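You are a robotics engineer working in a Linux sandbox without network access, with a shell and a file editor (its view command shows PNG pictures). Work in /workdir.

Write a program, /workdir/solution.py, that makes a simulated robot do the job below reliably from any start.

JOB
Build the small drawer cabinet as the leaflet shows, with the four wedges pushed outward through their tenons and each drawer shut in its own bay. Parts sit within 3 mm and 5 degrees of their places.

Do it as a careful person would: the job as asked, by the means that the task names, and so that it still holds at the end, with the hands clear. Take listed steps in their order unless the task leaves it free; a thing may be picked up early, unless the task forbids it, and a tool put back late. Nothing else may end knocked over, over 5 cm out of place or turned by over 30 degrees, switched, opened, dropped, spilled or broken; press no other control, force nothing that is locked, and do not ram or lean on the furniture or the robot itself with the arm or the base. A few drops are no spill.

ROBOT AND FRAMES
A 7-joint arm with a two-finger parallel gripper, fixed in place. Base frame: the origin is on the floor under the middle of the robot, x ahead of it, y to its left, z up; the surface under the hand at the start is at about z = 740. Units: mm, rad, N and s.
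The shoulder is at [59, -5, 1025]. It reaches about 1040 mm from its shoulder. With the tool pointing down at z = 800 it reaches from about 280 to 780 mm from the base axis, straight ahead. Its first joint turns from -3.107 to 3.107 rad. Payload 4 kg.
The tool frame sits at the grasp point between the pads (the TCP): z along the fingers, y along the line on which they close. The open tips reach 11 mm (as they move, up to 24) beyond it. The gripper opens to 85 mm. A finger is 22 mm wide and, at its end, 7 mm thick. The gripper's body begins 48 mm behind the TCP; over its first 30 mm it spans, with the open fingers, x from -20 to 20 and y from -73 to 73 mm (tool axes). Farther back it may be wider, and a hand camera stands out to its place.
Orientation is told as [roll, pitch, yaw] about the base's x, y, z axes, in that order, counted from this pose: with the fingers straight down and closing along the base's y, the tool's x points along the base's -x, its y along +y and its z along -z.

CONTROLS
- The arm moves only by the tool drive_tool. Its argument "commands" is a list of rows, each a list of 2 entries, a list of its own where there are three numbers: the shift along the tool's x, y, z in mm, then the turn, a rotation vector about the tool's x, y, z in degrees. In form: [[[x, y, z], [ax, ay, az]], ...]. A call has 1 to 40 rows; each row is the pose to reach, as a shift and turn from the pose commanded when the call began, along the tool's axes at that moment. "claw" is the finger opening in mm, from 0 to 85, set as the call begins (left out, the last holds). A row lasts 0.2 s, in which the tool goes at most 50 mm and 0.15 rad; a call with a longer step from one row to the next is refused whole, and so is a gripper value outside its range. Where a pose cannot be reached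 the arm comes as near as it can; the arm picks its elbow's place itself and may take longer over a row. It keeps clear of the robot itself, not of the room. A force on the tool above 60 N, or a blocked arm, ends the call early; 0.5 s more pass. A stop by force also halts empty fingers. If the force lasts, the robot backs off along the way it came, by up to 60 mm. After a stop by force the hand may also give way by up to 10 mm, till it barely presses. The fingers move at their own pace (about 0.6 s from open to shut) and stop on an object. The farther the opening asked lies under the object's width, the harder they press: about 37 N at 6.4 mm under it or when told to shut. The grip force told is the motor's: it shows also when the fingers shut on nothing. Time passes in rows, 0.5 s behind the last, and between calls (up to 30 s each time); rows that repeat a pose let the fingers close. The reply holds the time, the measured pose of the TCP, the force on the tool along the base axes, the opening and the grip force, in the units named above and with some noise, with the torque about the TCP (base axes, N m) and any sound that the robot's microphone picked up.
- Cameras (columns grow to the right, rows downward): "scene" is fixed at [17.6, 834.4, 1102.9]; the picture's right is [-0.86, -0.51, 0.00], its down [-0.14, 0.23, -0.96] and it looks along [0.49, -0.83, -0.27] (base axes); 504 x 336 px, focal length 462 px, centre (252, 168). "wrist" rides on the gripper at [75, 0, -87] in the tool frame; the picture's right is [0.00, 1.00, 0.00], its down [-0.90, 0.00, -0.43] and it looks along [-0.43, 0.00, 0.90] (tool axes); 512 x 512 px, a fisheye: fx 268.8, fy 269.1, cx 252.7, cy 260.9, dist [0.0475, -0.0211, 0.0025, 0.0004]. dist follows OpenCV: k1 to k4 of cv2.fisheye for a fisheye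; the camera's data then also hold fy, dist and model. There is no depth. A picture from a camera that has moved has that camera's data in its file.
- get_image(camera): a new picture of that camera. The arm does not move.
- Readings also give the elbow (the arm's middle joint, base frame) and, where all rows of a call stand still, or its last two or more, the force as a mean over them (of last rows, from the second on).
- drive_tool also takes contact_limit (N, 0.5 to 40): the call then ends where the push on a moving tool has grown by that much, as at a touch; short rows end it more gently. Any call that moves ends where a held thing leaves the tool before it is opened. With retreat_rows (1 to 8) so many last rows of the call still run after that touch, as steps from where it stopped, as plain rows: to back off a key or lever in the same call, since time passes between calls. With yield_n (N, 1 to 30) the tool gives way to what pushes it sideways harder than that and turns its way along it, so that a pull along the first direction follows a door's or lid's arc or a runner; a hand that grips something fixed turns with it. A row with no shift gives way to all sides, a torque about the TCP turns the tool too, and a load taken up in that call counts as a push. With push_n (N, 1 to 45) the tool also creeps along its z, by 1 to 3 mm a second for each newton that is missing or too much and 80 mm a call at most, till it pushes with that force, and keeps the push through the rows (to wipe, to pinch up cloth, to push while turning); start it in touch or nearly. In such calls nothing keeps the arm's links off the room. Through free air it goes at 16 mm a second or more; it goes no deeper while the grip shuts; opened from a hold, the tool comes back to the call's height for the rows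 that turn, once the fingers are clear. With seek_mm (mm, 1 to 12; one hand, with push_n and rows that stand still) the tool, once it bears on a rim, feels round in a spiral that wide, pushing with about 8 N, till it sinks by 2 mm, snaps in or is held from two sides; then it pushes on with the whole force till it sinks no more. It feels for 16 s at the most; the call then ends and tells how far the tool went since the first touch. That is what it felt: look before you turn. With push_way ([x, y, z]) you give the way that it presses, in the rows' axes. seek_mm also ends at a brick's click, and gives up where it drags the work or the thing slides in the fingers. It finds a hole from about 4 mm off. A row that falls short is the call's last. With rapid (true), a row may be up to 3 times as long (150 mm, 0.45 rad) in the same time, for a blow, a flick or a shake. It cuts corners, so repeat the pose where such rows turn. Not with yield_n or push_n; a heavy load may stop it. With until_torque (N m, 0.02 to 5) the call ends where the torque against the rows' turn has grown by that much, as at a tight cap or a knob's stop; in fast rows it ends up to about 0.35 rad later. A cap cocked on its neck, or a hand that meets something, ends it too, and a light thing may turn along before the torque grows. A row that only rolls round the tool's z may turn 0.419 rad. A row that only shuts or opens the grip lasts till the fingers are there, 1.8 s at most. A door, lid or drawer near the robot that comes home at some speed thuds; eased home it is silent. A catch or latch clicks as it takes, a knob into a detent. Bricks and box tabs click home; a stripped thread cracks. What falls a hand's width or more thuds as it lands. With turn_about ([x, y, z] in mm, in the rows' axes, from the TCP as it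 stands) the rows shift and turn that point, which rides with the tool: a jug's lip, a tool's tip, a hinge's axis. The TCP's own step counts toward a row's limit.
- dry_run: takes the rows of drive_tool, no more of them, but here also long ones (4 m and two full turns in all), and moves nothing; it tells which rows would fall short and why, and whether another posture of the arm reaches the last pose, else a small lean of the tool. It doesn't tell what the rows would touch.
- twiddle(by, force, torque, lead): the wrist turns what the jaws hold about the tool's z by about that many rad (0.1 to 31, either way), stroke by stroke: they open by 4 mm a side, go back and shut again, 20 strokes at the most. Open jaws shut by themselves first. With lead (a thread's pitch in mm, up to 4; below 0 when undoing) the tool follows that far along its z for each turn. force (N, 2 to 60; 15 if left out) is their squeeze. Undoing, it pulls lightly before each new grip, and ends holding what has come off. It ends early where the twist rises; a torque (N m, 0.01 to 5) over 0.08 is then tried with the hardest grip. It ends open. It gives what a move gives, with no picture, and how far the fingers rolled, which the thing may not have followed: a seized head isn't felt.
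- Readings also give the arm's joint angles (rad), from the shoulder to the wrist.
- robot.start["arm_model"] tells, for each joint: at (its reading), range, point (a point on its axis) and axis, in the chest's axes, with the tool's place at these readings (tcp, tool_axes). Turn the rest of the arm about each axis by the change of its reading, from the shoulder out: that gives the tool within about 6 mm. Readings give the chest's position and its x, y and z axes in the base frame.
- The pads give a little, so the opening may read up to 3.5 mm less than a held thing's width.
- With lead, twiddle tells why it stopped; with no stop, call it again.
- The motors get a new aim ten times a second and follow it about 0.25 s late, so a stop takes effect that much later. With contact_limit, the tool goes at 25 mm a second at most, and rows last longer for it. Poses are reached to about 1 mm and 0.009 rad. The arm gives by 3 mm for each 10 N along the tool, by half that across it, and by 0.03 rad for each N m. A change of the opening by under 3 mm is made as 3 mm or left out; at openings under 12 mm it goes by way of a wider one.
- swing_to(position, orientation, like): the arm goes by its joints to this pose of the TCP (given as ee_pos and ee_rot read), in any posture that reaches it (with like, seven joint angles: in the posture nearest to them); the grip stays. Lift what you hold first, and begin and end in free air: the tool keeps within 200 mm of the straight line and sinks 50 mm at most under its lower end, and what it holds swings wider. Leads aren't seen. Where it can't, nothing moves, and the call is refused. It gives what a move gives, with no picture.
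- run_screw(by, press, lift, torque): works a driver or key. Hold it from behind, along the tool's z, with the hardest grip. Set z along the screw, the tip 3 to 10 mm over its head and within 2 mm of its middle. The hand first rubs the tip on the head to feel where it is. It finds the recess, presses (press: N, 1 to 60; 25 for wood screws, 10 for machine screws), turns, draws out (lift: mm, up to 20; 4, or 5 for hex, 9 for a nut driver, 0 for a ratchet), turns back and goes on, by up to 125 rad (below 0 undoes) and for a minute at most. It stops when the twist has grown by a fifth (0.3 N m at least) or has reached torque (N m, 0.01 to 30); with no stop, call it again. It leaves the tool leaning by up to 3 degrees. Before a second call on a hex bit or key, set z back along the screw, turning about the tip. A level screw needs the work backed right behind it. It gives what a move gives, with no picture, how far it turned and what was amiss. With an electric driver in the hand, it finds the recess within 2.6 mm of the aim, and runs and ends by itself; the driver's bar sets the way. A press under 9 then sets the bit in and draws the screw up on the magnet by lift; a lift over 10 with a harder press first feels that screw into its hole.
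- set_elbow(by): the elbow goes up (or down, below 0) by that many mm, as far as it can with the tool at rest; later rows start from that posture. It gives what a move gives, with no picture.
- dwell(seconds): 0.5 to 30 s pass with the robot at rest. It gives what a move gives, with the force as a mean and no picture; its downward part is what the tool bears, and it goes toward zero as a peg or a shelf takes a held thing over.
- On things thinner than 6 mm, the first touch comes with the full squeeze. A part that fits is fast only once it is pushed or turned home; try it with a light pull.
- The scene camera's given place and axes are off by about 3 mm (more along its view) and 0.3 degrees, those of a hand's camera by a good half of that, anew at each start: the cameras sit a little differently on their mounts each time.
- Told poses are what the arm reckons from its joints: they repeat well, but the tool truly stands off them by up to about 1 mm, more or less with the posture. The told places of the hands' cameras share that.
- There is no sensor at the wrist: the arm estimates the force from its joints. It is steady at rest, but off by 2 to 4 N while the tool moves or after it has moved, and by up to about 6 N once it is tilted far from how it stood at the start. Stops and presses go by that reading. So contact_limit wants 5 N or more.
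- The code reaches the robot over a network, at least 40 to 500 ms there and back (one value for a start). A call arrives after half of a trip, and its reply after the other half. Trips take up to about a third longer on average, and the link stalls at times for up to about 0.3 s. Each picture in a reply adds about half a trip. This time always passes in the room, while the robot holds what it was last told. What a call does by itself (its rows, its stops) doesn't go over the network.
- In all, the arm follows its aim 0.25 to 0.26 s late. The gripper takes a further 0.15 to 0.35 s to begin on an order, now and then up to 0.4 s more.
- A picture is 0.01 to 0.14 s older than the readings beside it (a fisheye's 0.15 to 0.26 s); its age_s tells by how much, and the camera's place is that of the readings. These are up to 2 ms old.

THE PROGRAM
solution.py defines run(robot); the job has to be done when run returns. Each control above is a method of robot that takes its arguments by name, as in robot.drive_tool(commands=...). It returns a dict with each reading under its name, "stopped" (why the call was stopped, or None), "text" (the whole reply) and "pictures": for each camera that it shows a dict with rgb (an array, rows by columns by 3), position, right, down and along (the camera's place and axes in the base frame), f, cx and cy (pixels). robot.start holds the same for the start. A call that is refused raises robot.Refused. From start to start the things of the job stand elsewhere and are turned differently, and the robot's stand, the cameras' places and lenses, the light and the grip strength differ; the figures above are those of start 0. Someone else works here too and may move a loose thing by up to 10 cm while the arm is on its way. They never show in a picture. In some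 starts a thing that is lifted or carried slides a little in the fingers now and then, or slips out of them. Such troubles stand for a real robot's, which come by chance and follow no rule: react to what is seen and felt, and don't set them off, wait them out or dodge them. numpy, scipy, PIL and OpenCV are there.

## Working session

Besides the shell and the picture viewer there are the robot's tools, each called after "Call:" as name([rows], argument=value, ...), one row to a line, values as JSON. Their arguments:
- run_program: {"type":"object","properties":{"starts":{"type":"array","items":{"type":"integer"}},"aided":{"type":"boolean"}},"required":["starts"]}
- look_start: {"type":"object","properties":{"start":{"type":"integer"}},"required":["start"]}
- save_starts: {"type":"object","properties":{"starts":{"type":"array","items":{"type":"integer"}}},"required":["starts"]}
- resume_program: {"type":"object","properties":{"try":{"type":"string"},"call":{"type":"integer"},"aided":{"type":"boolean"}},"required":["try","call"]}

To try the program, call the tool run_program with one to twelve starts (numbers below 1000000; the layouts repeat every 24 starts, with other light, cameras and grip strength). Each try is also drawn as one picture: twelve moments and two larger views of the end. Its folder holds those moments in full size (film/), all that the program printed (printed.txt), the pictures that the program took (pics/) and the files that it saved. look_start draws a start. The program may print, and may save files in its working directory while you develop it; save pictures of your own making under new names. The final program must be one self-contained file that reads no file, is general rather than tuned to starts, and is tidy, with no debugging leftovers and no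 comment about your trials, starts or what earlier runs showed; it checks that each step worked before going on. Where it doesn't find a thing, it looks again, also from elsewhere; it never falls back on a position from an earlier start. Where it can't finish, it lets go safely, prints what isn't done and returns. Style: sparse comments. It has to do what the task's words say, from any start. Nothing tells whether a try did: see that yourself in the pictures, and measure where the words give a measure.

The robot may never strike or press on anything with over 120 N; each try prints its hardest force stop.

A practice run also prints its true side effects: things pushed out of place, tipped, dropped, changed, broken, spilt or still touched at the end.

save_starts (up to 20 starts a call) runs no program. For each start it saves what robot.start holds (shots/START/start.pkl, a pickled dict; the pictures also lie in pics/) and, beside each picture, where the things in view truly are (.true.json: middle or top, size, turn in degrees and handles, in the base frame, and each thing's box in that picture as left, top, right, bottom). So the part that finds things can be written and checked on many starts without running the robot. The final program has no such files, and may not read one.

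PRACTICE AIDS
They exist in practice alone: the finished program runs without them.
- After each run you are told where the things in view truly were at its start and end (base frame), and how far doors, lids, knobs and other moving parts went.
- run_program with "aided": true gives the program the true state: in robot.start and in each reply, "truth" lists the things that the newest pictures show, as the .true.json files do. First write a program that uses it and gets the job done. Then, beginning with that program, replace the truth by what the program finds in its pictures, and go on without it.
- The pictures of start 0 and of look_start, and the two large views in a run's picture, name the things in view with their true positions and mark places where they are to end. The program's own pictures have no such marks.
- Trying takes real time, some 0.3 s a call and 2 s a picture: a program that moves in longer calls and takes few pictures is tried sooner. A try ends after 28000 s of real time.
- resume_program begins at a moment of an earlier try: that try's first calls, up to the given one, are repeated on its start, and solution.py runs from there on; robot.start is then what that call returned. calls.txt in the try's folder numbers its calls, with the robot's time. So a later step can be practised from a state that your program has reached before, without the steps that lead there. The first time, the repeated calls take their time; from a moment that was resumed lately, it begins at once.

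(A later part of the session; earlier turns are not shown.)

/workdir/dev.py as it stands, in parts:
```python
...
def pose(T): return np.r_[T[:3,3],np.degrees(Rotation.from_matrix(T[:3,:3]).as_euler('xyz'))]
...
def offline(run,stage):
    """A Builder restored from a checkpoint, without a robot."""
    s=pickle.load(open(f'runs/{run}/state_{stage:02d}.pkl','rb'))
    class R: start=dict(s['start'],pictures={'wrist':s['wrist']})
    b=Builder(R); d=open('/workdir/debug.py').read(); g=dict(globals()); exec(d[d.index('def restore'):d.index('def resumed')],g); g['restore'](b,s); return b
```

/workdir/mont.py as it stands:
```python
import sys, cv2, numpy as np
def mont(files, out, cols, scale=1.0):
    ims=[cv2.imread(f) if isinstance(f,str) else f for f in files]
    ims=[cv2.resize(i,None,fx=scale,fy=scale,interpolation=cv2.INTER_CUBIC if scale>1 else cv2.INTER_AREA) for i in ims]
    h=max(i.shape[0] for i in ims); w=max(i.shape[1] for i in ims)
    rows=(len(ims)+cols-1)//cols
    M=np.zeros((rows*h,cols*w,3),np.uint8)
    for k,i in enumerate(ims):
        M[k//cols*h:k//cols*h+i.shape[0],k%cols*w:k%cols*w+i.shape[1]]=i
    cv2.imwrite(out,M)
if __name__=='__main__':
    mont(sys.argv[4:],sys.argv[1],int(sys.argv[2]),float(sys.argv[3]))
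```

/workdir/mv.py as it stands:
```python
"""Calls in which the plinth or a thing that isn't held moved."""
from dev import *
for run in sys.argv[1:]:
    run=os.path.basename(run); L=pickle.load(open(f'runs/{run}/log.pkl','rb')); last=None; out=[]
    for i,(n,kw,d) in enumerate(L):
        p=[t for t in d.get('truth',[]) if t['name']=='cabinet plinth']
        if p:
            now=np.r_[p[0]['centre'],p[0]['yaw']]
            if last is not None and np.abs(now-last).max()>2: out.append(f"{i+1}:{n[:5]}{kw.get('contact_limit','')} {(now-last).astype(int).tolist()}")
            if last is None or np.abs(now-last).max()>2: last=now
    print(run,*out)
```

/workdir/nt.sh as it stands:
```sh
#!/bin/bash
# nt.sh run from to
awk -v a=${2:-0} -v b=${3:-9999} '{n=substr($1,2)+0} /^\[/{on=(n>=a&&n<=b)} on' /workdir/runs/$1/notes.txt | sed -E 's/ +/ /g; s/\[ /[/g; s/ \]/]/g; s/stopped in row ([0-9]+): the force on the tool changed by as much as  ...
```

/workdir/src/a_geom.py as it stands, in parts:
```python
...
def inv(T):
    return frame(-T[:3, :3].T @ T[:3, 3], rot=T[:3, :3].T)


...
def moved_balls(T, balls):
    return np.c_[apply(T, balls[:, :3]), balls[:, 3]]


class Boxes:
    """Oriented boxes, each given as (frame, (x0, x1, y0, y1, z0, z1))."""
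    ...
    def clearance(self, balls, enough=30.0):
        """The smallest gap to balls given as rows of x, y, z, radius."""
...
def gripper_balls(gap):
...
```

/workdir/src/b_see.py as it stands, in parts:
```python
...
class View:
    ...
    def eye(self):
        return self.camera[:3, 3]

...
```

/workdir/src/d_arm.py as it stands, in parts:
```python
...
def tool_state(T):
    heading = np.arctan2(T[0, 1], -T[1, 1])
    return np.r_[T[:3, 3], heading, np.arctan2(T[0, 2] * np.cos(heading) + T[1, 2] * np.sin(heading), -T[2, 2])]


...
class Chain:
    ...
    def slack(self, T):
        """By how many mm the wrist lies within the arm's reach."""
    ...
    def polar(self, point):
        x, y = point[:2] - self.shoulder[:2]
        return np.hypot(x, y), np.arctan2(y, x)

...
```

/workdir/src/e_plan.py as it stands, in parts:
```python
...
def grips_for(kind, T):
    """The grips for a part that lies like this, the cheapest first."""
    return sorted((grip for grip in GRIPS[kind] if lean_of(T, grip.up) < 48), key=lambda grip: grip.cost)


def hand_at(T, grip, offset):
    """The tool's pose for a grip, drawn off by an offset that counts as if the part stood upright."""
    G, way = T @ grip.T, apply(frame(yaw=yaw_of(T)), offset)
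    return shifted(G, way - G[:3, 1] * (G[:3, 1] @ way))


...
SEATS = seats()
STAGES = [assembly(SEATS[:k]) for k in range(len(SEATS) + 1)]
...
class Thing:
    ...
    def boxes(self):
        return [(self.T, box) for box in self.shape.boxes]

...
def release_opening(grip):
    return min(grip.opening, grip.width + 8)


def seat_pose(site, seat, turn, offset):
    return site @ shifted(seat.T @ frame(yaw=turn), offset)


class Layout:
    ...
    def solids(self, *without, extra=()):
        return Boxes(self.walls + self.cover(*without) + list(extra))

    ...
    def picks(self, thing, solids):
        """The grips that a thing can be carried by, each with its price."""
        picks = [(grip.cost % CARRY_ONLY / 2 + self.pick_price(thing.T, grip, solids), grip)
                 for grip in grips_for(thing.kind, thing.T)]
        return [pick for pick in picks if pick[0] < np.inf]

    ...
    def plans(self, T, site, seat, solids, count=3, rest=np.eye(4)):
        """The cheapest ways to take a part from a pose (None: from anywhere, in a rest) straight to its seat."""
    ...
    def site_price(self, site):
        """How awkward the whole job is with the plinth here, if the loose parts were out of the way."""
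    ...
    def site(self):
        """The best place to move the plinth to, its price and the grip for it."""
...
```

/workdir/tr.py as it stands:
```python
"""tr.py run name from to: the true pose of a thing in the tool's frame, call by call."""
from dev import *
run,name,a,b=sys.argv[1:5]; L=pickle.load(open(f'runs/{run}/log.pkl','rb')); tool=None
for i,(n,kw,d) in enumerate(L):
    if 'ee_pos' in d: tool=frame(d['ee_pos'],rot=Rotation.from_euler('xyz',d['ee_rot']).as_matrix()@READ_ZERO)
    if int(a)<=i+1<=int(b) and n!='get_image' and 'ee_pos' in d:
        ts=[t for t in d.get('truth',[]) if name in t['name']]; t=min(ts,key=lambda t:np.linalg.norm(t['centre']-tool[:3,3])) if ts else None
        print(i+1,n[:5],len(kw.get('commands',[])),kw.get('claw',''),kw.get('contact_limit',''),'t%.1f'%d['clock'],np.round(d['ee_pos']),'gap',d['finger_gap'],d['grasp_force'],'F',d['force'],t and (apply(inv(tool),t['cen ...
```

```bash
cd /workdir && ./r tr.py 023_start12 'dark wedge' 19 31 | head -30; echo; W=230 ./nt.sh 023_start14 0 50 | tail -42; W=230 ./nt.sh 023_start14 245 276
```

```text
19 set_e 0   t40.5 [421. 118. 821.] gap 0.0 23.2 F [1.0, 0.3, -0.6] ([-1.1, -86.1, 94.2], [381.0, 215.0, 748.0], -58.0, 0) 
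20 drive 4   t42.0 [422. 118. 821.] gap 0.0 23.0 F [0.9, 0.3, -0.6] ([-1.2, -86.2, 94.2], [381.0, 215.0, 748.0], -58.0, 0) 
22 drive 9 62.2  t45.8 [485. 220. 817.] gap 62.8 0.0 F [1.1, -1.2, -0.2] ([-73.9, -73.5, 69.6], [381.0, 215.0, 748.0], -58.0, 0) 
24 drive 10  12.0 t48.8 [486. 221. 778.] gap 62.8 0.1 F [0.0, -0.5, -0.6] ([-74.9, -73.8, 29.9], [381.0, 215.0, 748.0], -58.0, 0) 
25 drive 1 0.0  t50.7 [486. 221. 778.] gap 59.3 29.5 F [-0.8, -0.6, -0.2] ([-74.7, -73.8, 29.7], [381.0, 215.0, 748.0], -58.0, 0) 
26 drive 9   t53.2 [486. 221. 838.] gap 59.3 29.3 F [0.2, -0.4, -5.3] ([-74.8, -73.3, 90.0], [381.0, 215.0, 748.0], -58.0, 0) 
27 set_e 0   t55.2 [486. 222. 838.] gap 59.3 30.0 F [0.0, -0.1, -3.9] ([-75.0, -73.2, 90.0], [381.0, 215.0, 748.0], -58.0, 0) 
28 drive 6   t57.2 [486. 220. 823.] gap 59.3 30.1 F [0.1, -0.3, -4.4] ([-49.1, -93.1, 75.1], [381.0, 215.0, 748.0], -58.0, 0) 
30 drive 5   t59.1 [486. 220. 802.] gap 59.3 29.2 F [-0.2, 0.1, -4.0] ([-48.1, -92.9, 54.6], [381.0, 215.0, 748.0], -58.0, 0) 
31 drive 8  12.0 t61.4 [487. 222. 787.] gap 59.3 29.5 F [0.2, -0.4, -0.7] ([-50.6, -92.5, 39.6], [380.0, 215.0, 751.0], -58.0, 7) stopped in row 8: the force on the tool 

[18 29] divider [-15 0 10 0 0 0.] err [-1.1 0.2 -0.5] 0 t0
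[18 29] divider [29 0 10 0 0 0.] err [-1 0 -0.5] 0 t0
[18 29] divider [73 0 10 0 0 0.] err [-0.9 -0.1 -0.5] 0 t0
[18 29] divider [117 0 10 0 0 0.] err [-0.7 -0.2 -0.5] 0 t0
[18 29] plinth [283 -42.54 0 0 0 -2.3] err [-0.4 0.4 0.] -0 t0
[18 29] top [609.66 83.34 0 0 0 2.88] err [-1.4 0.5 0.] -0 t0
[18 29] shelf [588.37 -138.96 0 0 0 0.61] err [-1.6 1.3 0.5] -0 t0
[18 29] shelf [622.29 -40.07 0 0 0 -1.34] err [-1.7 1.3 0.5] -0 t0
[18 29] blue drawer [-167.42 -139.56 0 0 0 168.8] err [0.1 0.7 0.] -0 t0
[18 29] red drawer [186.55 210.55 0 0 0 -83.] 
[18 29] yellow drawer [91.72 -142.2 0 0 0 -3.34] 
[18 29] wedge [0.45 -170.84 0 0 0 111.75] err [0 0.4 0.] -0 t0
[18 29] wedge [184.49 -167.26 0 0 0 146.53] err [-0.3 0.8 0.] -0 t0
[18 29] wedge [442.62 -44.75 0 0 0 -168.72] err [-1.1 1 0.] -1 t0
[18 29] wedge [362.41 -185 0 0 0 -164.32] err [-1 0.5 0.] 1 t0
[19 38] elbow 58 9 [-0.63 0.85 -0.85 2.23 0.03 -0.11 1.07] [-0.31 0.68 -0.36 2.24 1.27 -0.39 -0.26] [-0.12 -0.24 -0.26 -0.1 -0.09 -0.04]
[21 39] follow plinth 0.78 336 [0.07 -0.61 0 0 0 0.02] err [-0.8 -0.1 0.] -0 t0
[21 39] follow wedge 0.64 84 [-1.12 -0.36 0 0 0 1.31] err [0.3 -0.2 0.] 1 t0
[21 39] follow wedge 0.71 72 [0.33 1.01 0 0 0 -1.02] err [-1.9 0.3 0.] -2 t0
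[21 39] inspect plinth 0.78 0.18 err [-0.8 -0.1 0.] -0 t0
[23 45] follow wedge 0.67 68 [-1.51 -0.1 0 0 0 2.08] err [-0.6 -0.5 0.] 0 t0
[23 45] follow wedge 0.57 84 [-2.04 -0.03 0 0 0 0.62] err [0.8 -0.5 0.] 1 t0
[23 45] inspect wedge 0.67 0.15 err [-0.6 -0.5 0.] 0 t0
[23 45] fetch wedge [443.96 -45.44 0 0 0 -167.64] [435 -145 0 0 0 120.] [681.23 149.14 768.85 1 0.44] 10
[24 48] elbow 21 1 [0.02 1.24 -0.62 0.61 0.37 1.68 -0.66] [0.15 1.18 -0.09 0.62 -0.08 1.66 -0.49] [-0.25 0.19 -0.01 -0.2 0.03 0.01]
[26 52] follow wedge 0.66 60 [0.49 -0.71 0 0 0 -0.24] err [-0.7 0.4 0.] 0 t0
[28 56] gripped wedge gap 10.0 off [0.07 0.07 0.31 -0.01 -0.08 -0.23] F [0.7 -0.9 -0.2]
[30 61] elbow 24 0 [-0.23 0.91 -0.56 1.42 0.15 0.62 0.81] [0.09 0.83 0.04 1.44 -0.6 0.7 1.36] [-0.31 -0.01 0.13 -0.01 -0.08 -0.23]
[32 64] held wedge 0.43 0.43 60 [-0.03 -0.14 -0 0 0 -0.01] [-0.03 -0.18 -0 -0 0 -0.01] err [-0.2 -0.3 -0.3] -0 t1 nominal err [-0.3 -0.2 -0.3] 0 t1
[32 64] follow shelf 0.72 273 [-0.12 -0.06 0 0 0 0.1] err [-1.8 1.3 0.5] -0 t0
[36 72] CHECKPOINT 0 calls 35
[37 76] elbow 25 1 [0.69 0.76 0.67 1.91 -0.9 0.3 0.31] [0.35 0.68 0.16 1.89 0.52 0.22 -1.] [0.13 0.21 0.06 0.17 -0.02 0.01]
[39 80] follow right side 0.54 62 [-0.69 -0.04 -0.02 0 -0.3 -1.13] err [-1.7 0.7 0.5] -1 t0
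[39 80] follow yellow drawer 0.65 218 [-0.89 0.02 0 0 0 0.25] 
[39 80] == right side [345.97 536.03 936.41 2.34 -0.01] 80 0
[41 85] follow right side 0.65 246 [1.29 0.44 0.02 0.11 0.35 0.94] err [-0.2 -0.4 0.5] -0 t0
[43 90] gripped right side gap 66.0 off [-0.01 -0 0.14 0.11 -0.05 0.03] F [-0.2 -0.3 0.9]
[45 94] elbow 25 1 [0.82 0.86 -0.71 0.85 0.52 1.57 1.02] [1.05 0.77 -0.06 0.87 0.04 1.5 1.26] [0.13 0.28 0.04 -0 -0.05 0.03]
[47 100] held right side 0.8 0.8 307 [0.62 -0.17 -0.07 -0.05 -0.1 0.11] [0.63 -0.16 -0.12 -0.05 -0.1 0.1] err [0 0.3 -0.2] -0 t0 nominal err [-0.2 0.7 -0.1] -0 t0
[47 100] cabinet 0.16 0.22 258 [-2.22 -0.2 0 -0.09] [-2.94 -8.51 0.68] true?
[47 100] MISS False
[49 104] overlook 0.28 311 [-3.32 -2.87 -0.92] true?
[246 520] follow wedge 0.72 48 [0.05 4.79 0 0 0 0.52] err [-0.9 0.5 0.] -0 t0
[248 524] gripped wedge gap 10.0 off [-0.29 -0.52 0.6 0 0 -0.07] F [-1.1 -1.2 -0.1]
[250 529] elbow 31 0 [0.52 0.71 -0.73 1.87 0.64 0.82 1.15] [1 0.57 0 1.89 -0 0.69 1.74] [-0.68 0.09 0.3 0 0 -0.07]
[252 537] held wedge 0.51 0.5 48 [-0.02 -0.64 0 -0 0 0.] [-0.03 -0.75 0 -0 0 0.] err [-0.3 0 -0.4] 0 t0 nominal err [0.1 -0.5 -0.4] 0 t0
[252 537] cabinet 0.58 0.58 156 [0.12 -0.41 -0.03 -0.08] [0.13 -0.39 -0.11] err [-1.2 -0.1 -0.] -0 t0
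[259 545] held wedge 0.43 0.45 48 [-0.01 -0.52 0 0 0 0.01] [-0.02 -0.68 0 0 0 0.01] err [-0.6 -0.1 -1.1] -0 t0 nominal err [-0.3 -0.5 -1.1] -0 t0
[259 545] cabinet 0.59 0.59 176 [0.12 0.09 0.02 -0.02] [0.12 0.13 -0.04] err [-0.8 0.2 0.] 0 t0
[260 547] ready wedge [0.58 -0.07 0.26 0 -0.11 0.24] F [0.1 0 0.5]
[262 550] held wedge 0.57 0.57 22 [0.36 -0.36 0 -0 -0.01 0.01] [0.4 -0.45 0 0 -0.01 0.01] err [0 -0.2 -1.1] -0 t0 nominal err [0.5 -0.2 -1.1] -0 t0
[262 550] cabinet 0.47 0.47 224 [0.47 0.04 0.07 -0.06] [0.54 0.35 -0.23] err [-0.6 -0.1 0.1] -0 t0
[262 550] pushed True F [0.2 -0.4 0.5] missing [-0.12 0.28 0.38] lean [-0.08 -0 -0.03] err [0 -0.2 -1.1] -0 t0
[264 552] held wedge 0.52 0.53 34 [0.15 -0.41 -0 0 -0 0.] [0.15 -0.42 -0 0 -0 0.] err [-0.4 -0.5 -1.] -0 t0 nominal err [-0 -0.7 -1.] -0 t0
[264 552] cabinet 0.47 0.46 233 [0.08 0.04 0.03 -0.01] [0.21 0.61 -0.33] err [-0.9 0.2 0.] 0 t0
[264 552] pushed True F [-0.5 -0.3 0.4] missing [-0.22 0.02 0.21] lean [-0.06 0.02 -0.03] err [-0.4 -0.5 -1.] -0 t0
[267 558] elbow 29 1 [0.69 0.77 0.86 1.05 -0.56 1.53 -0.81] [0.42 0.68 0.23 1.03 -0.14 1.44 -1.07] [0.28 -0.27 0.24 0.1 -0.11 0.2]
[269 562] overlook 0.59 766 [0.25 -0.23 -0.23] err [-0.9 -0.1 0.] -0 t0
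[269 562] seated wedge 0.74 0.81 50 [-0.37 0.77 -0.05 -0.07 0.06 -0.09] [-0.33 1.08 -0.2 -0.16 0.07 -0.26] err [-1.7 -0 -0.8] -0 t0
[269 562] CHECKPOINT 11 calls 268
[271 566] follow wedge 0.72 68 [-3.45 -0.7 0 0 0 3.45] err [-0.5 -0.5 0.] 1 t0
[271 566] follow yellow drawer 0.76 255 [2.2 -0.87 0 0 0 -0.17] 
[271 566] inspect wedge 0.72 0.17 err [-0.5 -0.5 0.] 1 t0
[271 566] TROUBLE there is no way to move the wedge on ['build', 'choose', 'fetch', 'spot']
[272 568] elbow 47 8 [-0.67 0.91 -0.72 2.08 -0.29 0.48 2.06] [-0.39 0.78 -0.3 2.09 -0.82 0.66 2.57] [0.32 0.14 0.11 0.03 -0.01 0.06]
[274 571] overlook 0.51 1010 [-0.28 0.28 0.] err [-0.9 0.3 0.] -0 t0
[276 574] follow wedge 0.71 68 [0.02 -0.02 0 0 0 0.05] err [-0.5 -0.5 0.] 1 t0
[276 574] follow yellow drawer 0.77 255 [-0.07 0.02 0 0 0 -0.02] 
[276 574] follow wedge 0.74 32 [0.07 -5.15 0 0 0 -0.2] err [5.6 -1.3 0.] -1 t0
[276 574] inspect wedge 0.71 0.19 err [-0.5 -0.5 0.] 1 t0
[276 574] TROUBLE there is no way to move the wedge on ['build', 'choose', 'fetch', 'spot']
```

View /workdir/runs/023_start14/film.png

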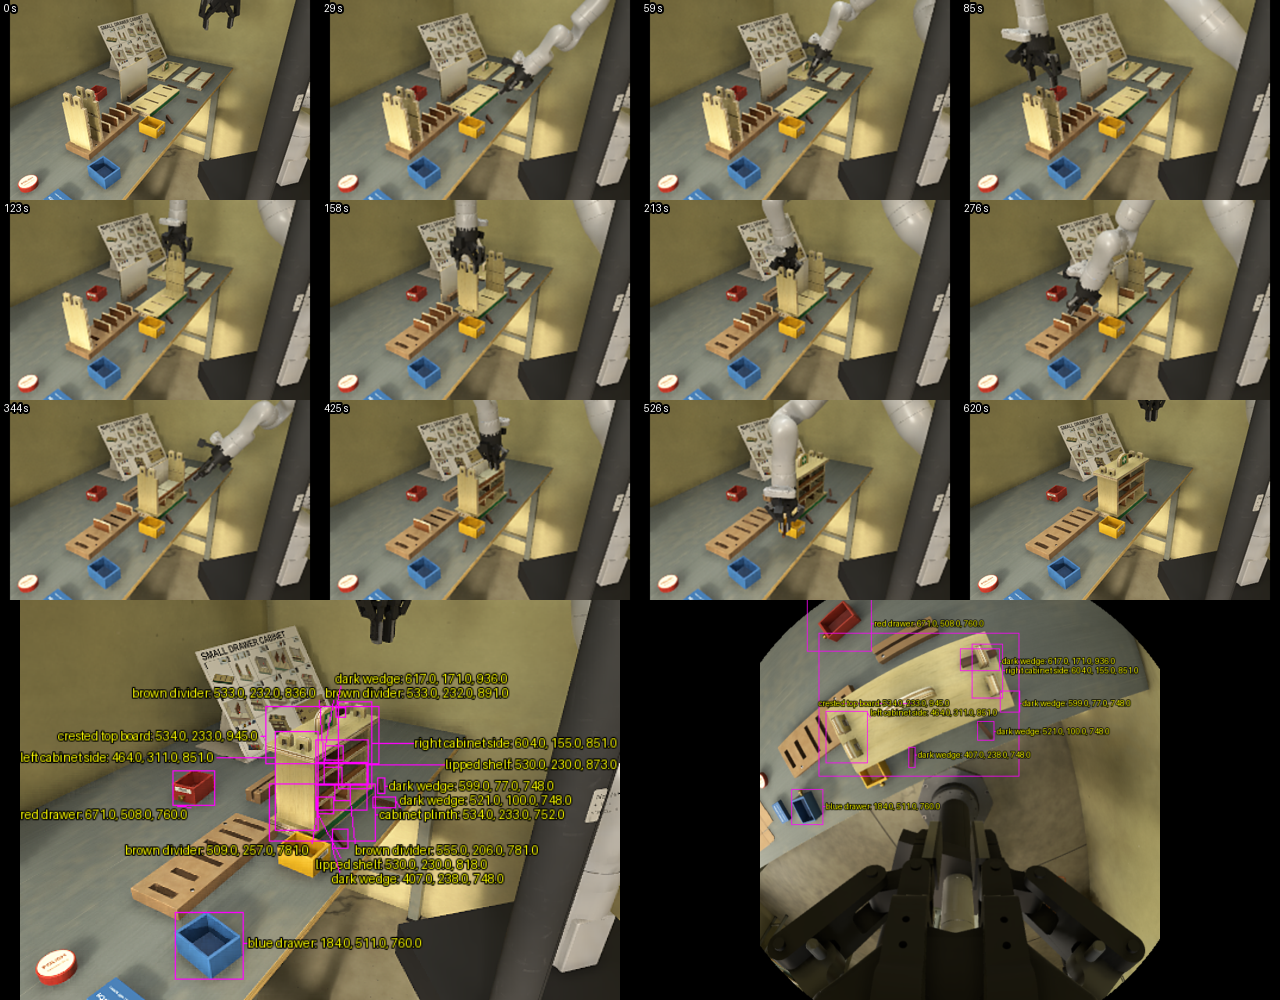

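```bash
cd /workdir && cat dev.py && cat r && cat > tmp/t14.py <<'E'
from dev import *
b = offline('023_start14', 11)
L = b.layout
for t in L.things:
    print(t.kind, pose(inv(L.cabinet.T) @ t.T).round(), 'polar', np.round(b.chain.polar(t.centre), 1), len(L.picks(t, L.solids(t))) if t is not L.cabinet else '')
t = [t for t in L.things if t.kind == 'wedge']
for w in t:
    print(pose(inv(L.cabinet.T) @ w.T).round())
    for g in grips_for('wedge', w.T):
        poses = [hand_at(w.T, g, o) for o in (25 * Z, *np.linspace(g.away, 0 * Z, 4))]
        balls = np.vstack([moved_balls(T, gripper_balls(g.opening)) for T in poses])
        print('   ', np.degrees(tool_state(g.T)[3:]).round(), g.opening, 'slack %.0f' % min(b.chain.slack(T) for T in poses), 'clear %.1f' % L.solids(w).clearance(balls), 'cab only %.1f' % Boxes(L.cabinet.boxes()).clearance(balls))
E
./r tmp/t14.py
```

```text
import glob, json, os, pickle, sys, time
src=''.join(open(f).read() for f in sorted(glob.glob('/workdir/src/*.py')))
exec(compile(src,'src','exec'),globals())
np.set_printoptions(precision=2,suppress=True,linewidth=170)
from mont import mont
from lib0 import loadpic
CAM=frame((75,0,-87),rot=np.array([[0,1,0],[-0.9015,0,-0.4328],[-0.4328,0,0.9015]]).T)
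def oldview(f,gap,mount):
    p=loadpic(f); ax=np.array([p[k] for k in('right','down','along')]).T
    return View(p,CAM,gap,mount)
def draw(v,items,scale=2,crop=None,others=(),gain=1.0):
    rgb=255*(v.rgb/255)**(1/gain)
    im=cv2.resize(np.clip(rgb,0,255).astype(np.uint8)[:,:,::-1],None,fx=scale,fy=scale,interpolation=cv2.INTER_CUBIC).copy()
    cs,_=cv2.findContours(v.open,cv2.RETR_LIST,cv2.CHAIN_APPROX_NONE)
    cv2.drawContours(im,[c*scale for c in cs],-1,(255,0,0),1)
    alluv=[]
    for shape,T in items:
        e=Edges(v,shape,T,list(others),4)
        if not e.count: continue
        o,w=e.match(1.0); alluv.append(e.uv)
        for uv,ww in zip(e.uv,w):
            cv2.circle(im,tuple(((uv+0.5)*scale-0.5).round().astype(int).tolist()),1,(0,255,0) if ww>0.4 else (0,0,255),-1)
    if crop and alluv:
        u=np.vstack(alluv); c=(u.min(0)+u.max(0))/2; c=np.clip(c,crop/2,512-crop/2); x0,y0=((c-crop/2)*scale).astype(int)
        im=im[y0:y0+crop*scale,x0:x0+crop*scale]
    return im
def pose(T): return np.r_[T[:3,3],np.degrees(Rotation.from_matrix(T[:3,:3]).as_euler('xyz'))]
def orth(view,o,u,v,ur,vr,S=6,tick=10,gain=1.0):
    o,u,v=[np.array(a,float) for a in (o,u,v)]
    U,V=np.meshgrid(np.arange(ur[0]*S,ur[1]*S)/S,np.arange(vr[0]*S,vr[1]*S)/S)
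    uv=view.project(o+U[...,None]*u+V[...,None]*v).astype(np.float32)
    im=cv2.remap(view.rgb[:,:,::-1],uv[...,0],uv[...,1],cv2.INTER_CUBIC)
    im=np.clip(255*(np.clip(im,0,255)/255.)**(1/gain),0,255).astype(np.uint8).copy()
    for a in range(int(np.ceil(ur[0]/tick))*tick,int(ur[1]),tick):
        x=int((a-ur[0])*S); cv2.putText(im,str(a),(x-10,12),0,0.4,(255,255,0),1)
        for b in range(int(np.ceil(vr[0]/tick))*tick,int(vr[1]),tick):
            y=int((b-vr[0])*S); cv2.drawMarker(im,(x,y),(255,0,255),0,5,1)
    for b in range(int(np.ceil(vr[0]/tick))*tick,int(vr[1]),tick):
        cv2.putText(im,str(b),(0,int((b-vr[0])*S)+4),0,0.4,(255,255,0),1)
    return im
KIND={'cabinet plinth':('plinth',0),'left cabinet side':('left side',24),'right cabinet side':('right side',24),'white back panel':('back',6),'brown divider':('divider',10),'lipped shelf':('shelf',0),'crested top board':('top',0),'dark wedge':('wedge',0),'blue drawer':('blue drawer',0),'red drawer':('red drawer',0),'yellow drawer':('yellow drawer',0)}
def truth_pose(t):
    kind,z=KIND[t['name']]; T=frame(t['centre'][:2]+[TABLE+z],t['yaw']-(90 if kind=='wedge' else 0))
    if kind in DRAWERS: T=T@frame((0,8,0))
    return kind,T
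def truths(lists):
    out=[]
    for l in lists:
        for t in l:
            if t['name'] not in KIND: continue
            k,T=truth_pose(t)
            if not any(k==k2 and apart(T,T2)[0]<8 for k2,T2 in out): out.append((k,T))
    return out
def survey(run):
    L=pickle.load(open(f'runs/{run}/log.pkl','rb')); fs=sorted(glob.glob(f'runs/{run}/pics/*_wrist.png'))[1:]
    mount=np.eye(4); return [View(loadpic(f),HAND_EYE,0,mount) for f in fs], truths([d['truth'] for _,_,d in L if 'truth' in d]), L
def shape_of(k): return SHAPES[k]
def note(*a): print(*a)
def versus(*a): return ''
def runviews(run,mount=None):
    """log index (1-based count as in notes) -> View"""
    L=pickle.load(open(f'runs/{run}/log.pkl','rb')); fs=sorted(glob.glob(f'runs/{run}/pics/*_wrist.png'))
    mount=np.eye(4) if mount is None else mount; gap=85; out={}; metas=[(f,json.load(open(f[:-4]+'.json'))) for f in fs]
    for i,(n,kw,d) in enumerate(L):
        gap=d.get('finger_gap',gap)
        if n=='get_image' and 'wrist' in d.get('pictures',{}):
            p=d['pictures']['wrist']; k=min(range(len(metas)),key=lambda k:np.abs(np.array(metas[k][1]['position'])-p['position']).sum()+abs(int(os.path.basename(metas[k][0])[:3])-i)*1e-3)
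            q=dict(p); q['rgb']=cv2.imread(metas[k][0])[:,:,::-1]; v=View(q,HAND_EYE,gap,mount); v.truth=d.get('truth'); v.file=metas[k][0]; out[i+1]=v
    return out,L
def mount_of(run):
    import re
    for l in open(f'runs/{run}/notes.txt'):
        if ' calibrated ' in l and 'first' not in l:
            v=np.array(re.findall(r'\[([^\]]*)\]',l)[1].split(),float); M=frame(v[:3],rot=Rotation.from_euler('xyz',v[3:],degrees=True).as_matrix())
    return M
def P(*v): return frame(v[:3],rot=Rotation.from_euler('xyz',v[3:],degrees=True).as_matrix())
def save(name,ims,cols=2):
    h=max(i.shape[0] for i in ims); w=max(i.shape[1] for i in ims)
    ims=[cv2.copyMakeBorder(i,0,h-i.shape[0],0,w-i.shape[1],0) for i in ims]+[np.zeros((h,w,3),np.uint8)]*(-len(ims)%cols)
    cv2.imwrite(name,np.vstack([np.hstack(ims[k:k+cols]) for k in range(0,len(ims),cols)]))
def offline(run,stage):
    """A Builder restored from a checkpoint, without a robot."""
    s=pickle.load(open(f'runs/{run}/state_{stage:02d}.pkl','rb'))
    class R: start=dict(s['start'],pictures={'wrist':s['wrist']})
    b=Builder(R); d=open('/workdir/debug.py').read(); g=dict(globals()); exec(d[d.index('def restore'):d.index('def resumed')],g); g['restore'](b,s); return b
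#!/bin/bash
PYTHONPATH=/workdir:$PYTHONPATH exec python3 "$@"
plinth [0. 0. 0. 0. 0. 0.] polar [527.3   0.5] 
blue drawer [-440.  -82.    0.    0.    0.  172.] polar [526.2   1.3] 35
red drawer [-108.  286.    0.    0.    0.  -79.] polar [793.1   0.7] 1
yellow drawer [-183.  -71.    0.    0.    0.    0.] polar [431.1   0.8] 24
wedge [-91. -90.   0.   0.   0. 147.] polar [421.    0.6] 2
wedge [161. -54.   0.   0.   0. 123.] polar [545.1   0.1] 4
wedge [  92.  -98.    0.    0.    0. -160.] polar [471.6   0.2] 5
[-91. -90.   0.   0.   0. 147.]
    [90.  0.] 24 slack 188 clear -20.5 cab only -20.5
    [90. 12.] 24 slack 202 clear -45.3 cab only -45.3
    [ 90. -12.] 24 slack 128 clear -10.8 cab only -10.8
    [90.  0.] 18 slack 188 clear -20.5 cab only -20.5
    [90. 25.] 24 slack 137 clear -47.5 cab only -47.5
    [90. 12.] 18 slack 202 clear -45.3 cab only -45.3
    [ 90. -12.] 18 slack 128 clear -10.8 cab only -10.8
    [90. 25.] 18 slack 137 clear -47.5 cab only -47.5
    [90. 40.] 24 slack 64 clear -47.7 cab only -47.7
    [90. 52.] 24 slack 5 clear -46.3 cab only -46.3
    [90. 40.] 18 slack 64 clear -47.7 cab only -47.7
    [90. 52.] 18 slack 5 clear -46.3 cab only -46.3
    [-90.   0.] 24 slack 188 clear -22.3 cab only -22.3
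    [-90.  12.] 24 slack 128 clear -22.4 cab only -22.4
    [-90.   0.] 18 slack 188 clear -22.3 cab only -22.3
    [-90.  25.] 24 slack 67 clear -15.1 cab only -15.1
    [-90.  12.] 18 slack 128 clear -22.4 cab only -22.4
    [-90.  25.] 18 slack 67 clear -15.1 cab only -15.1
    [-90.  40.] 24 slack 11 clear 2.7 cab only 2.7
    [0. 0.] 62 slack 174 clear -21.5 cab only -21.5
    [180.   0.] 62 slack 174 clear -11.3 cab only -11.3
    [-90.  52.] 24 slack -19 clear 1.2 cab only 3.1
    [-90.  40.] 18 slack 11 clear 3.4 cab only 4.1
    [-90.  52.] 18 slack -19 clear 1.8 cab only 4.6
    [ 0. 25.] 62 slack 133 clear -7.5 cab only -7.5
    [180.  25.] 62 slack 188 clear -21.4 cab only -21.4
    [ 0. 40.] 62 slack 130 clear -2.6 cab only -2.6
    [180.  40.] 62 slack 134 clear -16.4 cab only -16.4
    [ 0. 52.] 62 slack 137 clear -1.8 cab only -1.8
    [180.  52.] 62 slack 92 clear -12.8 cab only -12.8
[161. -54.   0.   0.   0. 123.]
    [90.  0.] 24 slack 161 clear -22.3 cab only -22.3
    [90. 12.] 24 slack 99 clear -16.6 cab only -16.6
    [ 90. -12.] 24 slack 222 clear -21.2 cab only -21.2
    [90.  0.] 18 slack 161 clear -22.3 cab only -22.3
    [90. 25.] 24 slack 36 clear 3.4 cab only 9.7
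    [90. 12.] 18 slack 99 clear -16.6 cab only -16.6
    [ 90. -12.] 18 slack 222 clear -21.2 cab only -21.2
    [90. 25.] 18 slack 36 clear 3.2 cab only 9.7
    [90. 40.] 24 slack -30 clear 3.6 cab only 30.0
    [90. 52.] 24 slack -78 clear 3.5 cab only 30.0
    [90. 40.] 18 slack -30 clear 3.4 cab only 30.0
    [90. 52.] 18 slack -78 clear 3.4 cab only 30.0
    [-90.   0.] 24 slack 161 clear -2.1 cab only -2.1
    [-90.  12.] 24 slack 222 clear -21.2 cab only -21.2
    [-90.   0.] 18 slack 161 clear -2.1 cab only -2.1
    [-90.  25.] 24 slack 187 clear -15.4 cab only -15.4
    [-90.  12.] 18 slack 222 clear -21.2 cab only -21.2
    [-90.  25.] 18 slack 187 clear -15.4 cab only -15.4
    [-90.  40.] 24 slack 126 clear -16.6 cab only -16.6
    [0. 0.] 62 slack 176 clear -22.3 cab only -22.3
    [180.   0.] 62 slack 176 clear -8.4 cab only -8.4
    [-90.  52.] 24 slack 89 clear -12.4 cab only -12.4
    [-90.  40.] 18 slack 126 clear -16.6 cab only -16.6
    [-90.  52.] 18 slack 89 clear -12.8 cab only -12.8
    [ 0. 25.] 62 slack 218 clear -3.1 cab only -3.1
    [180.  25.] 62 slack 112 clear -42.4 cab only -42.4
    [ 0. 40.] 62 slack 217 clear 5.6 cab only 9.1
    [180.  40.] 62 slack 72 clear -45.8 cab only -45.8
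    [ 0. 52.] 62 slack 185 clear 5.1 cab only 9.9
    [180.  52.] 62 slack 37 clear -37.5 cab only -37.5
[  92.  -98.    0.    0.    0. -160.]
    [90.  0.] 24 slack 235 clear -13.6 cab only -13.6
    [90. 12.] 24 slack 191 clear -44.1 cab only -44.1
    [ 90. -12.] 24 slack 192 clear -4.1 cab only -4.1
    [90.  0.] 18 slack 235 clear -13.6 cab only -13.6
    [90. 25.] 24 slack 138 clear -47.5 cab only -47.5
    [90. 12.] 18 slack 191 clear -44.1 cab only -44.1
    [ 90. -12.] 18 slack 192 clear -4.1 cab only -4.1
    [90. 25.] 18 slack 138 clear -47.5 cab only -47.5
    [90. 40.] 24 slack 72 clear -47.7 cab only -47.7
    [90. 52.] 24 slack 19 clear -42.5 cab only -42.5
    [90. 40.] 18 slack 72 clear -47.7 cab only -47.7
    [90. 52.] 18 slack 19 clear -42.5 cab only -42.5
    [-90.   0.] 24 slack 235 clear -22.3 cab only -22.3
    [-90.  12.] 24 slack 192 clear -19.3 cab only -19.3
    [-90.   0.] 18 slack 235 clear -22.3 cab only -22.3
    [-90.  25.] 24 slack 155 clear -13.0 cab only -13.0
    [-90.  12.] 18 slack 192 clear -19.3 cab only -19.3
    [-90.  25.] 18 slack 155 clear -13.0 cab only -13.0
    [-90.  40.] 24 slack 127 clear 3.6 cab only 11.8
    [0. 0.] 62 slack 224 clear -11.3 cab only -11.3
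    [180.   0.] 62 slack 224 clear -14.1 cab only -14.1
    [-90.  52.] 24 slack 117 clear 3.5 cab only 12.3
    [-90.  40.] 18 slack 127 clear 3.4 cab only 12.6
    [-90.  52.] 18 slack 117 clear 3.4 cab only 13.1
    [ 0. 25.] 62 slack 135 clear -12.8 cab only -12.8
    [180.  25.] 62 slack 129 clear -3.4 cab only -3.4
    [ 0. 40.] 62 slack 65 clear -15.4 cab only -15.4
    [180.  40.] 62 slack 91 clear 0.3 cab only 0.3
    [ 0. 52.] 62 slack 8 clear -12.2 cab only -12.2
    [180.  52.] 62 slack 74 clear 2.4 cab only 2.4
```

```bash
cd /workdir && cat > tmp/t14.py <<'E'
from dev import *
b = offline('023_start14', 11)
L = b.layout; site = L.cabinet.T
print(pose(inv(L.room) @ site), b.chain.polar(site[:3,3]))
for seat in SEATS[10:14]:
    stage = Thing('plinth', site, STAGES[seat.index])
    solids = Boxes(L.walls + stage.boxes())
    print(seat.index, seat.T[:3,3], [(round(p,1), np.degrees(tool_state(g.T)[3:]).round().tolist()) for p, g, t in L.plans(None, site, seat, solids, 6)])
    for g in grips_for('wedge', np.eye(4))[:12]:
        poses = [seat_pose(site, seat, 0, o) @ g.T for o in (seat.wait, *np.linspace(seat.ready, seat.free, 4))]
        print('   ', np.degrees(tool_state(g.T)[3:]).round(), g.opening, 'slack %.0f' % min(b.chain.slack(T) for T in poses), 'clear %.1f' % solids.clearance(np.vstack([moved_balls(T, gripper_balls(g.width)) for T in poses])), '%.1f' % solids.clearance(moved_balls(poses[-1], gripper_balls(release_opening(g)))))
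print(L.site_price(site))
E
./r tmp/t14.py; W=200 ./nt.sh 023_start14 47 60
```

```text
[278.02 -82.14   0.     0.     0.    -3.19] (np.float64(527.3236681365478), np.float64(0.45723138925083806))
10 [101.   20.  187.2] [(np.float64(0.8), [90.0, 0.0]), (np.float64(1.2), [90.0, 12.0]), (np.float64(1.4), [90.0, 0.0]), (np.float64(1.8), [90.0, 12.0]), (np.float64(1.8), [90.0, -12.0]), (np.float64(2.4), [90.0, -12.0])]
    [90.  0.] 24 slack 104 clear 2.0 2.1
    [90. 12.] 24 slack 123 clear 2.2 2.2
    [ 90. -12.] 24 slack 80 clear 1.0 0.9
    [90.  0.] 18 slack 104 clear 2.0 2.1
    [90. 25.] 24 slack 143 clear -3.8 1.8
    [90. 12.] 18 slack 123 clear 2.2 2.2
    [ 90. -12.] 18 slack 80 clear 1.0 0.9
    [90. 25.] 18 slack 143 clear -3.8 1.8
    [90. 40.] 24 slack 145 clear -8.6 1.8
    [90. 52.] 24 slack 131 clear -8.6 -2.8
    [90. 40.] 18 slack 145 clear -8.6 1.8
    [90. 52.] 18 slack 131 clear -8.6 -2.8
11 [-101.    20.   187.2] [(np.float64(0.8), [90.0, 0.0]), (np.float64(1.2), [90.0, 12.0]), (np.float64(1.4), [90.0, 0.0]), (np.float64(1.8), [90.0, 12.0]), (np.float64(1.8), [90.0, -12.0]), (np.float64(2.4), [90.0, -12.0])]
    [90.  0.] 24 slack 127 clear 2.0 2.1
    [90. 12.] 24 slack 114 clear 2.2 2.2
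    [ 90. -12.] 24 slack 136 clear 1.0 0.9
    [90.  0.] 18 slack 127 clear 2.0 2.1
    [90. 25.] 24 slack 91 clear -3.8 1.8
    [90. 12.] 18 slack 114 clear 2.2 2.2
    [ 90. -12.] 18 slack 136 clear 1.0 0.9
    [90. 25.] 18 slack 91 clear -3.8 1.8
    [90. 40.] 24 slack 61 clear -8.6 1.8
    [90. 52.] 24 slack 37 clear -8.6 -2.8
    [90. 40.] 18 slack 61 clear -8.6 1.8
    [90. 52.] 18 slack 37 clear -8.6 -2.8
12 [101.  -20.  187.2] [(np.float64(0.8), [90.0, 0.0]), (np.float64(1.2), [90.0, 12.0]), (np.float64(1.4), [90.0, 0.0]), (np.float64(1.8), [90.0, 12.0]), (np.float64(1.8), [90.0, -12.0]), (np.float64(2.4), [90.0, -12.0])]
    [90.  0.] 24 slack 135 clear 2.0 2.1
    [90. 12.] 24 slack 153 clear 2.2 2.2
    [ 90. -12.] 24 slack 106 clear 1.0 0.9
    [90.  0.] 18 slack 135 clear 2.0 2.1
    [90. 25.] 24 slack 162 clear -3.8 1.8
    [90. 12.] 18 slack 153 clear 2.2 2.2
    [ 90. -12.] 18 slack 106 clear 1.0 0.9
    [90. 25.] 18 slack 162 clear -3.8 1.8
    [90. 40.] 24 slack 155 clear -8.6 1.8
    [90. 52.] 24 slack 139 clear -8.6 -2.8
    [90. 40.] 18 slack 155 clear -8.6 1.8
    [90. 52.] 18 slack 139 clear -8.6 -2.8
13 [-101.   -20.   187.2] [(np.float64(0.8), [90.0, 0.0]), (np.float64(1.2), [90.0, 12.0]), (np.float64(1.4), [90.0, 0.0]), (np.float64(1.8), [90.0, 12.0]), (np.float64(1.8), [90.0, -12.0]), (np.float64(2.4), [90.0, -12.0])]
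    [90.  0.] 24 slack 144 clear 2.0 2.1
    [90. 12.] 24 slack 127 clear 2.2 2.2
    [ 90. -12.] 24 slack 149 clear 1.0 0.9
    [90.  0.] 18 slack 144 clear 2.0 2.1
    [90. 25.] 24 slack 103 clear -3.8 1.8
    [90. 12.] 18 slack 127 clear 2.2 2.2
    [ 90. -12.] 18 slack 149 clear 1.0 0.9
    [90. 25.] 18 slack 103 clear -3.8 1.8
    [90. 40.] 24 slack 72 clear -8.6 1.8
    [90. 52.] 24 slack 46 clear -8.6 -2.8
    [90. 40.] 18 slack 72 clear -8.6 1.8
    [90. 52.] 18 slack 46 clear -8.6 -2.8
5.818545341742158
[47 100] held right side 0.8 0.8 307 [0.62 -0.17 -0.07 -0.05 -0.1 0.11] [0.63 -0.16 -0.12 -0.05 -0.1 0.1] err [0 0.3 -0.2] -0 t0 nominal err [-0.2 0.7 -0.1] -0 t0
[47 100] cabinet 0.16 0.22 258 [-2.22 -0.2 0 -0.09] [-2.94 -8.51 0.68] true?
[47 100] MISS False
[49 104] overlook 0.28 311 [-3.32 -2.87 -0.92] true?
[51 116] held right side 0.77 0.77 306 [0.5 -0.12 0.02 -0.03 -0.06 0.1] [0.5 -0.11 -0.02 -0.03 -0.05 0.1] err [0.1 -0 -0.3] -0 t0 nominal err [-0.1 0.3 -0.3] -0 t0
[51 116] cabinet 0.88 0.89 268 [0.93 -0.26 -0.23 0.01] [1 -0.27 0.02] err [-0.5 -0.4 -0.2] -0 t0
[53 118] held right side 0.78 0.78 307 [0.51 -0.14 -0.01 -0.03 -0.06 0.11] [0.51 -0.14 -0.05 -0.03 -0.06 0.11] err [-0 -0 0.] -0 t0 nominal err [-0.2 0.4 0.] -0 t0
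[53 118] cabinet 0.86 0.86 249 [1.08 0.22 -0.18 -0.04] [1.17 0.23 -0.05] err [-0.1 -0.2 -0.2] -0 t0
[54 120] ready right side [0.06 -0.47 0.33 -0.14 0.11 -0.28] F [-1.2 -0.2 -1.]
[56 123] held right side 0.75 0.76 296 [1.11 -0.14 -0.07 -0.03 -0.28 0.12] [1.13 -0.14 -0.08 -0.04 -0.29 0.11] err [0.1 0.2 -0.8] -0 t0 nominal err [-0.3 0.7 -0.7] -0 t0
[56 123] cabinet 0.85 0.85 228 [0.99 -0.32 -0.2 -0.01] [1.09 -0.33 -0.02] err [-0.5 -0.5 -0.2] -0 t0
[56 123] pushed True F [0 -0.4 1.8] missing [0.3 0.05 -1.08] lean [0.1 0.52 0.] err [0.1 0.2 -0.8] -0 t0
[60 131] overlook 0.87 309 [0.57 -0.98 -0.02] err [-1.3 -0.6 0.] -0 t0
[60 131] seated right side 0.57 0.57 127 [0.34 0.37 0.18 -0.01 -0.24 -0.23] [0.59 0.42 0.99 0.17 -0.27 -0.41] err [-0.3 0.1 0.5] -0 t0
[60 131] CHECKPOINT 1 calls 59
```

```bash
cd /workdir && W=230 ./nt.sh 023_start16 66 100; ./r ev.py runs/023_start16; ./r mv.py runs/023_start16;  ./r tr.py 023_start16 'white back panel' 70 98
```

```text
[67 153] held left side 0.76 0.76 307 [-0.6 -0.26 -0.65 -0.12 -0.19 -0.02] [-0.57 -0.24 -0.94 -0.11 -0.3 -0.02] err [0 -0.3 -0.5] 0 t0 nominal err [0.7 -0.9 0.2] 0 t0
[67 153] cabinet 0.84 0.84 200 [-0.22 0.6 -0.13 -0.03] [-0.24 0.64 -0.04] err [0.3 -0.8 -0.1] 0 t0
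[68 156] ready left side [-0.02 -0.51 -0.25 -0.02 -0.3 -0.06] F [-2 1.2 0.4]
[70 159] held left side 0.77 0.78 292 [-0.65 -0.19 -0.68 -0.09 -0.18 -0.] [-0.59 -0.16 -0.99 -0.08 -0.31 -0.] err [0 -0.8 -1.6] 0 t0 nominal err [0.7 -1.5 -1.] 0 t0
[70 159] cabinet 0.79 0.79 194 [-0.07 0.49 -0.2 -0.02] [-0.08 0.52 -0.03] err [0.3 -1 -0.2] 0 t0
[70 159] pushed True F [-3.7 2.5 0.6] missing [-0.36 -0.16 -0.27] lean [-0.64 0.64 0.02] err [0 -0.8 -1.6] 0 t0
[74 168] overlook 0.79 662 [-0.37 0.6 0.09] err [0.1 -0.7 0.] 0 t0
[74 168] seated left side 0.48 0.5 162 [-0.46 0.59 0.06 0.1 0.12 0.11] [0.12 0.63 0.55 0.2 -0.11 -0.18] err [0.2 -1.3 0.5] 0 t0
[74 168] CHECKPOINT 2 calls 73
[76 174] follow back 0.62 170 [-1.69 -0.97 -0.03 0.23 -0.23 0.1] err [-0.9 -0.3 -0.5] 0 t0
[76 174] follow yellow drawer 0.85 218 [0.47 -0.18 0 0 0 -0.46] 
[76 174] == back [672.28 383.09 868.68 2.36 -0.42] 22 0
[78 181] follow back 0.74 62 [1.75 0.34 -0.01 -0.21 -0.21 -0.23] err [0.6 -0.9 -0.5] 0 t0
[78 181] follow yellow drawer 0.83 206 [-1.51 -1.79 0 0 0 0.] 
[78 181] follow wedge 0.7 84 [0.28 -1.09 0 0 0 0.41] err [1.5 0.3 0.] -0 t0
[80 188] gripped back gap 6.0 off [-0.09 0.33 -0.09 0.25 0.03 -0.02] F [-1.2 3.4 0.5]
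[83 191] held back 0.61 0.61 90 [0.08 -0.35 0 -0.15 0 0.11] [0 -0.35 0 -0.15 0 0.11] err [1.1 -0.2 -0.7] 0 t0 nominal err [1.2 -0 -0.7] 0 t0
[85 194] held back 0.48 0.48 90 [0.27 -0.29 0 -0.07 -0 0.05] [0 -0.27 0 -0.08 0 0.08] err [0.5 -0.4 -0.5] 0 t0 nominal err [0.5 -0.1 -0.5] 0 t0
[85 194] cabinet 0.73 0.73 614 [0.71 0.54 -0.35 -0.09] [0.73 0.55 -0.1] err [1 -0.9 -0.4] 0 t0
[87 196] held back 0.47 0.44 90 [0.55 -0.33 0 -0.11 0 0.07] [0 -0.33 0 -0.11 0 0.08] err [1 -1.4 -0.1] 0 t2 nominal err [0.8 -0.8 -0.1] 0 t2
[87 196] cabinet 0.71 0.7 532 [0.55 0.52 -0.31 -0.08] [0.57 0.54 -0.1] err [0.9 -0.8 -0.3] 0 t0
[87 196] foot 0 -2.0 16.3 23.2 -0.5 0.24 -3.0 0.3
[88 199] ready back [-0.12 0.12 0.18 0.15 0.11 -0.2] F [0.5 0.6 -2.1]
[90 203] held back 0.47 0.4 82 [0.81 -0.42 0 -0.18 0 0.06] [0 -0.4 0 -0.16 0 0.07] err [1.2 -1.7 -0.4] 0 t0 nominal err [0.8 -0.9 -0.4] 0 t0
[90 203] cabinet 0.63 0.64 567 [0.71 0.79 -0.53 -0.18] [0.84 0.78 -0.21] err [1.2 -0.7 -0.5] 0 t0
[90 203] pushed True F [0.2 2.1 -1.2] missing [-0.84 -0.82 -0.65] lean [-0.47 -0.11 -0.04] err [1.2 -1.7 -0.4] 0 t0
[92 210] held back 0.4 0.4 26 [0 0.08 -0 -0.01 0 -0.01] [0 0.08 -0 -0.01 0 -0.01] err [0 -0.5 -0.5] 0 t0 nominal err [-0 -0.6 -0.5] 0 t0
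[92 210] cabinet 0.61 0.65 156 [0.32 0.78 -0.42 0.13] [0.5 1.4 0.46] err [0.9 -0.4 -0.4] 0 t0
[92 210] pushed True F [-1.3 0.9 2.4] missing [-0.25 -0.86 -1.62] lean [0.08 0.17 -0.01] err [0 -0.5 -0.5] 0 t0
[96 219] overlook 0.23 858 [-0.64 0.1 -0.03] err [-0.2 -0.2 0.] 0 t0
[96 219] TROUBLE the cabinet is not where it was ['build', 'secure', 'is_seated', 'overlook']
[97 243] elbow 32 1 [-0.64 0.57 -0.89 2.02 -0.34 0.3 1.24] [-0.1 0.41 -0.12 2.04 -1.11 0.59 1.92] [0.15 -0.29 -0.24 0.01 -0.34 0.1]
[99 245] overlook 0.26 871 [-0.38 -0.88 -0.19] err [-0.8 -1.1 0.] 0 t0
[99 245] TROUBLE the cabinet is not where it was ['recover', 'overlook']
023_start16
   4
   carries
   slide dark wedge call 32 carry 1 +5  [-1.9 -1.4 -0.6] tilt 1>1
   slide white back panel call 86 carry 4 +6  [0.6 0.2 0.4] tilt 0>2
023_start16
71 drive 1 74.0  t161.4 [513. 331. 938.] gap 74.5 0.0 F [-3.7, 2.4, 1.4] ([116.1, -153.4, 97.3], [691.0, 366.0, 822.0], -45.0, 0) 
72 drive 7   t163.6 [513. 330. 984.] gap 74.5 0.2 F [-1.5, 1.2, -0.2] ([123.6, -153.6, 141.9], [691.0, 366.0, 822.0], -45.0, 0) 
73 drive 19 0.0  t168.5 [397. 250. 944.] gap 0.0 22.6 F [-0.3, 1.5, 2.4] ([155.8, 82.6, 289.2], [691.0, 366.0, 822.0], -45.0, 0) 
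75 drive 14   t173.6 [647. 338. 939.] gap 0.0 22.3 F [0.2, -0.3, 1.5] ([51.6, -2.0, 117.4], [691.0, 366.0, 822.0], -45.0, 0) 
77 drive 25 22.0  t180.6 [593. 461. 877.] gap 22.0 0.0 F [-1.2, 1.2, -0.8] ([-102.3, 2.0, 106.0], [691.0, 366.0, 822.0], -45.0, 0) 
79 drive 25  12.0 t186.9 [674. 383. 869.] gap 22.0 0.1 F [-1.2, 3.6, 0.4] ([-2.5, 0.1, 52.4], [691.0, 366.0, 822.0], -45.0, 0) 
80 drive 1 0.0  t188.2 [674. 383. 869.] gap 6.0 27.0 F [-1.2, 3.4, 0.5] ([-2.6, 0.1, 52.7], [691.0, 366.0, 822.0], -45.0, 0) 
82 drive 7   t190.9 [674. 383. 894.] gap 6.0 27.5 F [-1.0, 2.5, -1.4] ([-2.9, -0.5, 52.8], [691.0, 365.0, 847.0], -45.0, 0) 
84 drive 9   t194.0 [ 601.  309. 1051.] gap 6.0 27.5 F [-1.2, 1.6, -1.4] ([-3.0, -0.1, 53.1], [618.0, 291.0, 1004.0], -47.0, 0) 
86 drive 4   t196.3 [ 594.  299. 1046.] gap 6.0 27.5 F [0.5, 0.6, -2.2] ([-2.0, 0.3, 53.1], [609.0, 283.0, 998.0], -47.0, 2) 
88 drive 4   t198.6 [ 594.  299. 1046.] gap 6.0 26.7 F [0.5, 0.6, -2.1] ([-2.2, 0.2, 52.9], [609.0, 283.0, 998.0], -47.0, 2) 
89 drive 16  9.0 t202.7 [ 594.  300. 1025.] gap 6.0 26.8 F [0.2, 2.1, -1.2] ([-2.8, -0.0, 52.6], [610.0, 283.0, 978.0], -47.0, 0) 
91 drive 32  12.0 t210.5 [593. 301. 887.] gap 6.0 27.1 F [-1.3, 0.9, 2.4] ([-3.0, 0.7, 52.7], [610.0, 284.0, 840.0], -47.0, 0) 
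93 drive 1 14.0  t212.4 [593. 302. 886.] gap 14.0 0.1 F [-0.3, 0.0, -0.4] ([-3.9, 0.6, 51.6], [610.0, 284.0, 840.0], -47.0, 0) 
94 drive 7   t214.6 [593. 300. 931.] gap 14.0 0.0 F [0.9, 1.0, 0.6] ([15.3, 0.8, 92.4], [610.0, 284.0, 840.0], -47.0, 0) 
95 drive 18   t219.1 [534. 165. 935.] gap 14.0 0.1 F [0.1, 0.7, 2.1] ([28.4, -4.5, 151.8], [594.0, 267.0, 836.0], -47.0, 20) 
97 set_e 0   t243.1 [533. 165. 934.] gap 14.0 0.1 F [0.4, 0.7, 1.3] ([28.8, -4.3, 151.4], [594.0, 267.0, 836.0], -47.0, 20) 
98 drive 4   t244.7 [504. 140. 939.] gap 14.0 0.1 F [-1.0, 1.8, 1.0] ([52.4, 4.2, 179.2], [594.0, 267.0, 836.0], -47.0, 20) 
```

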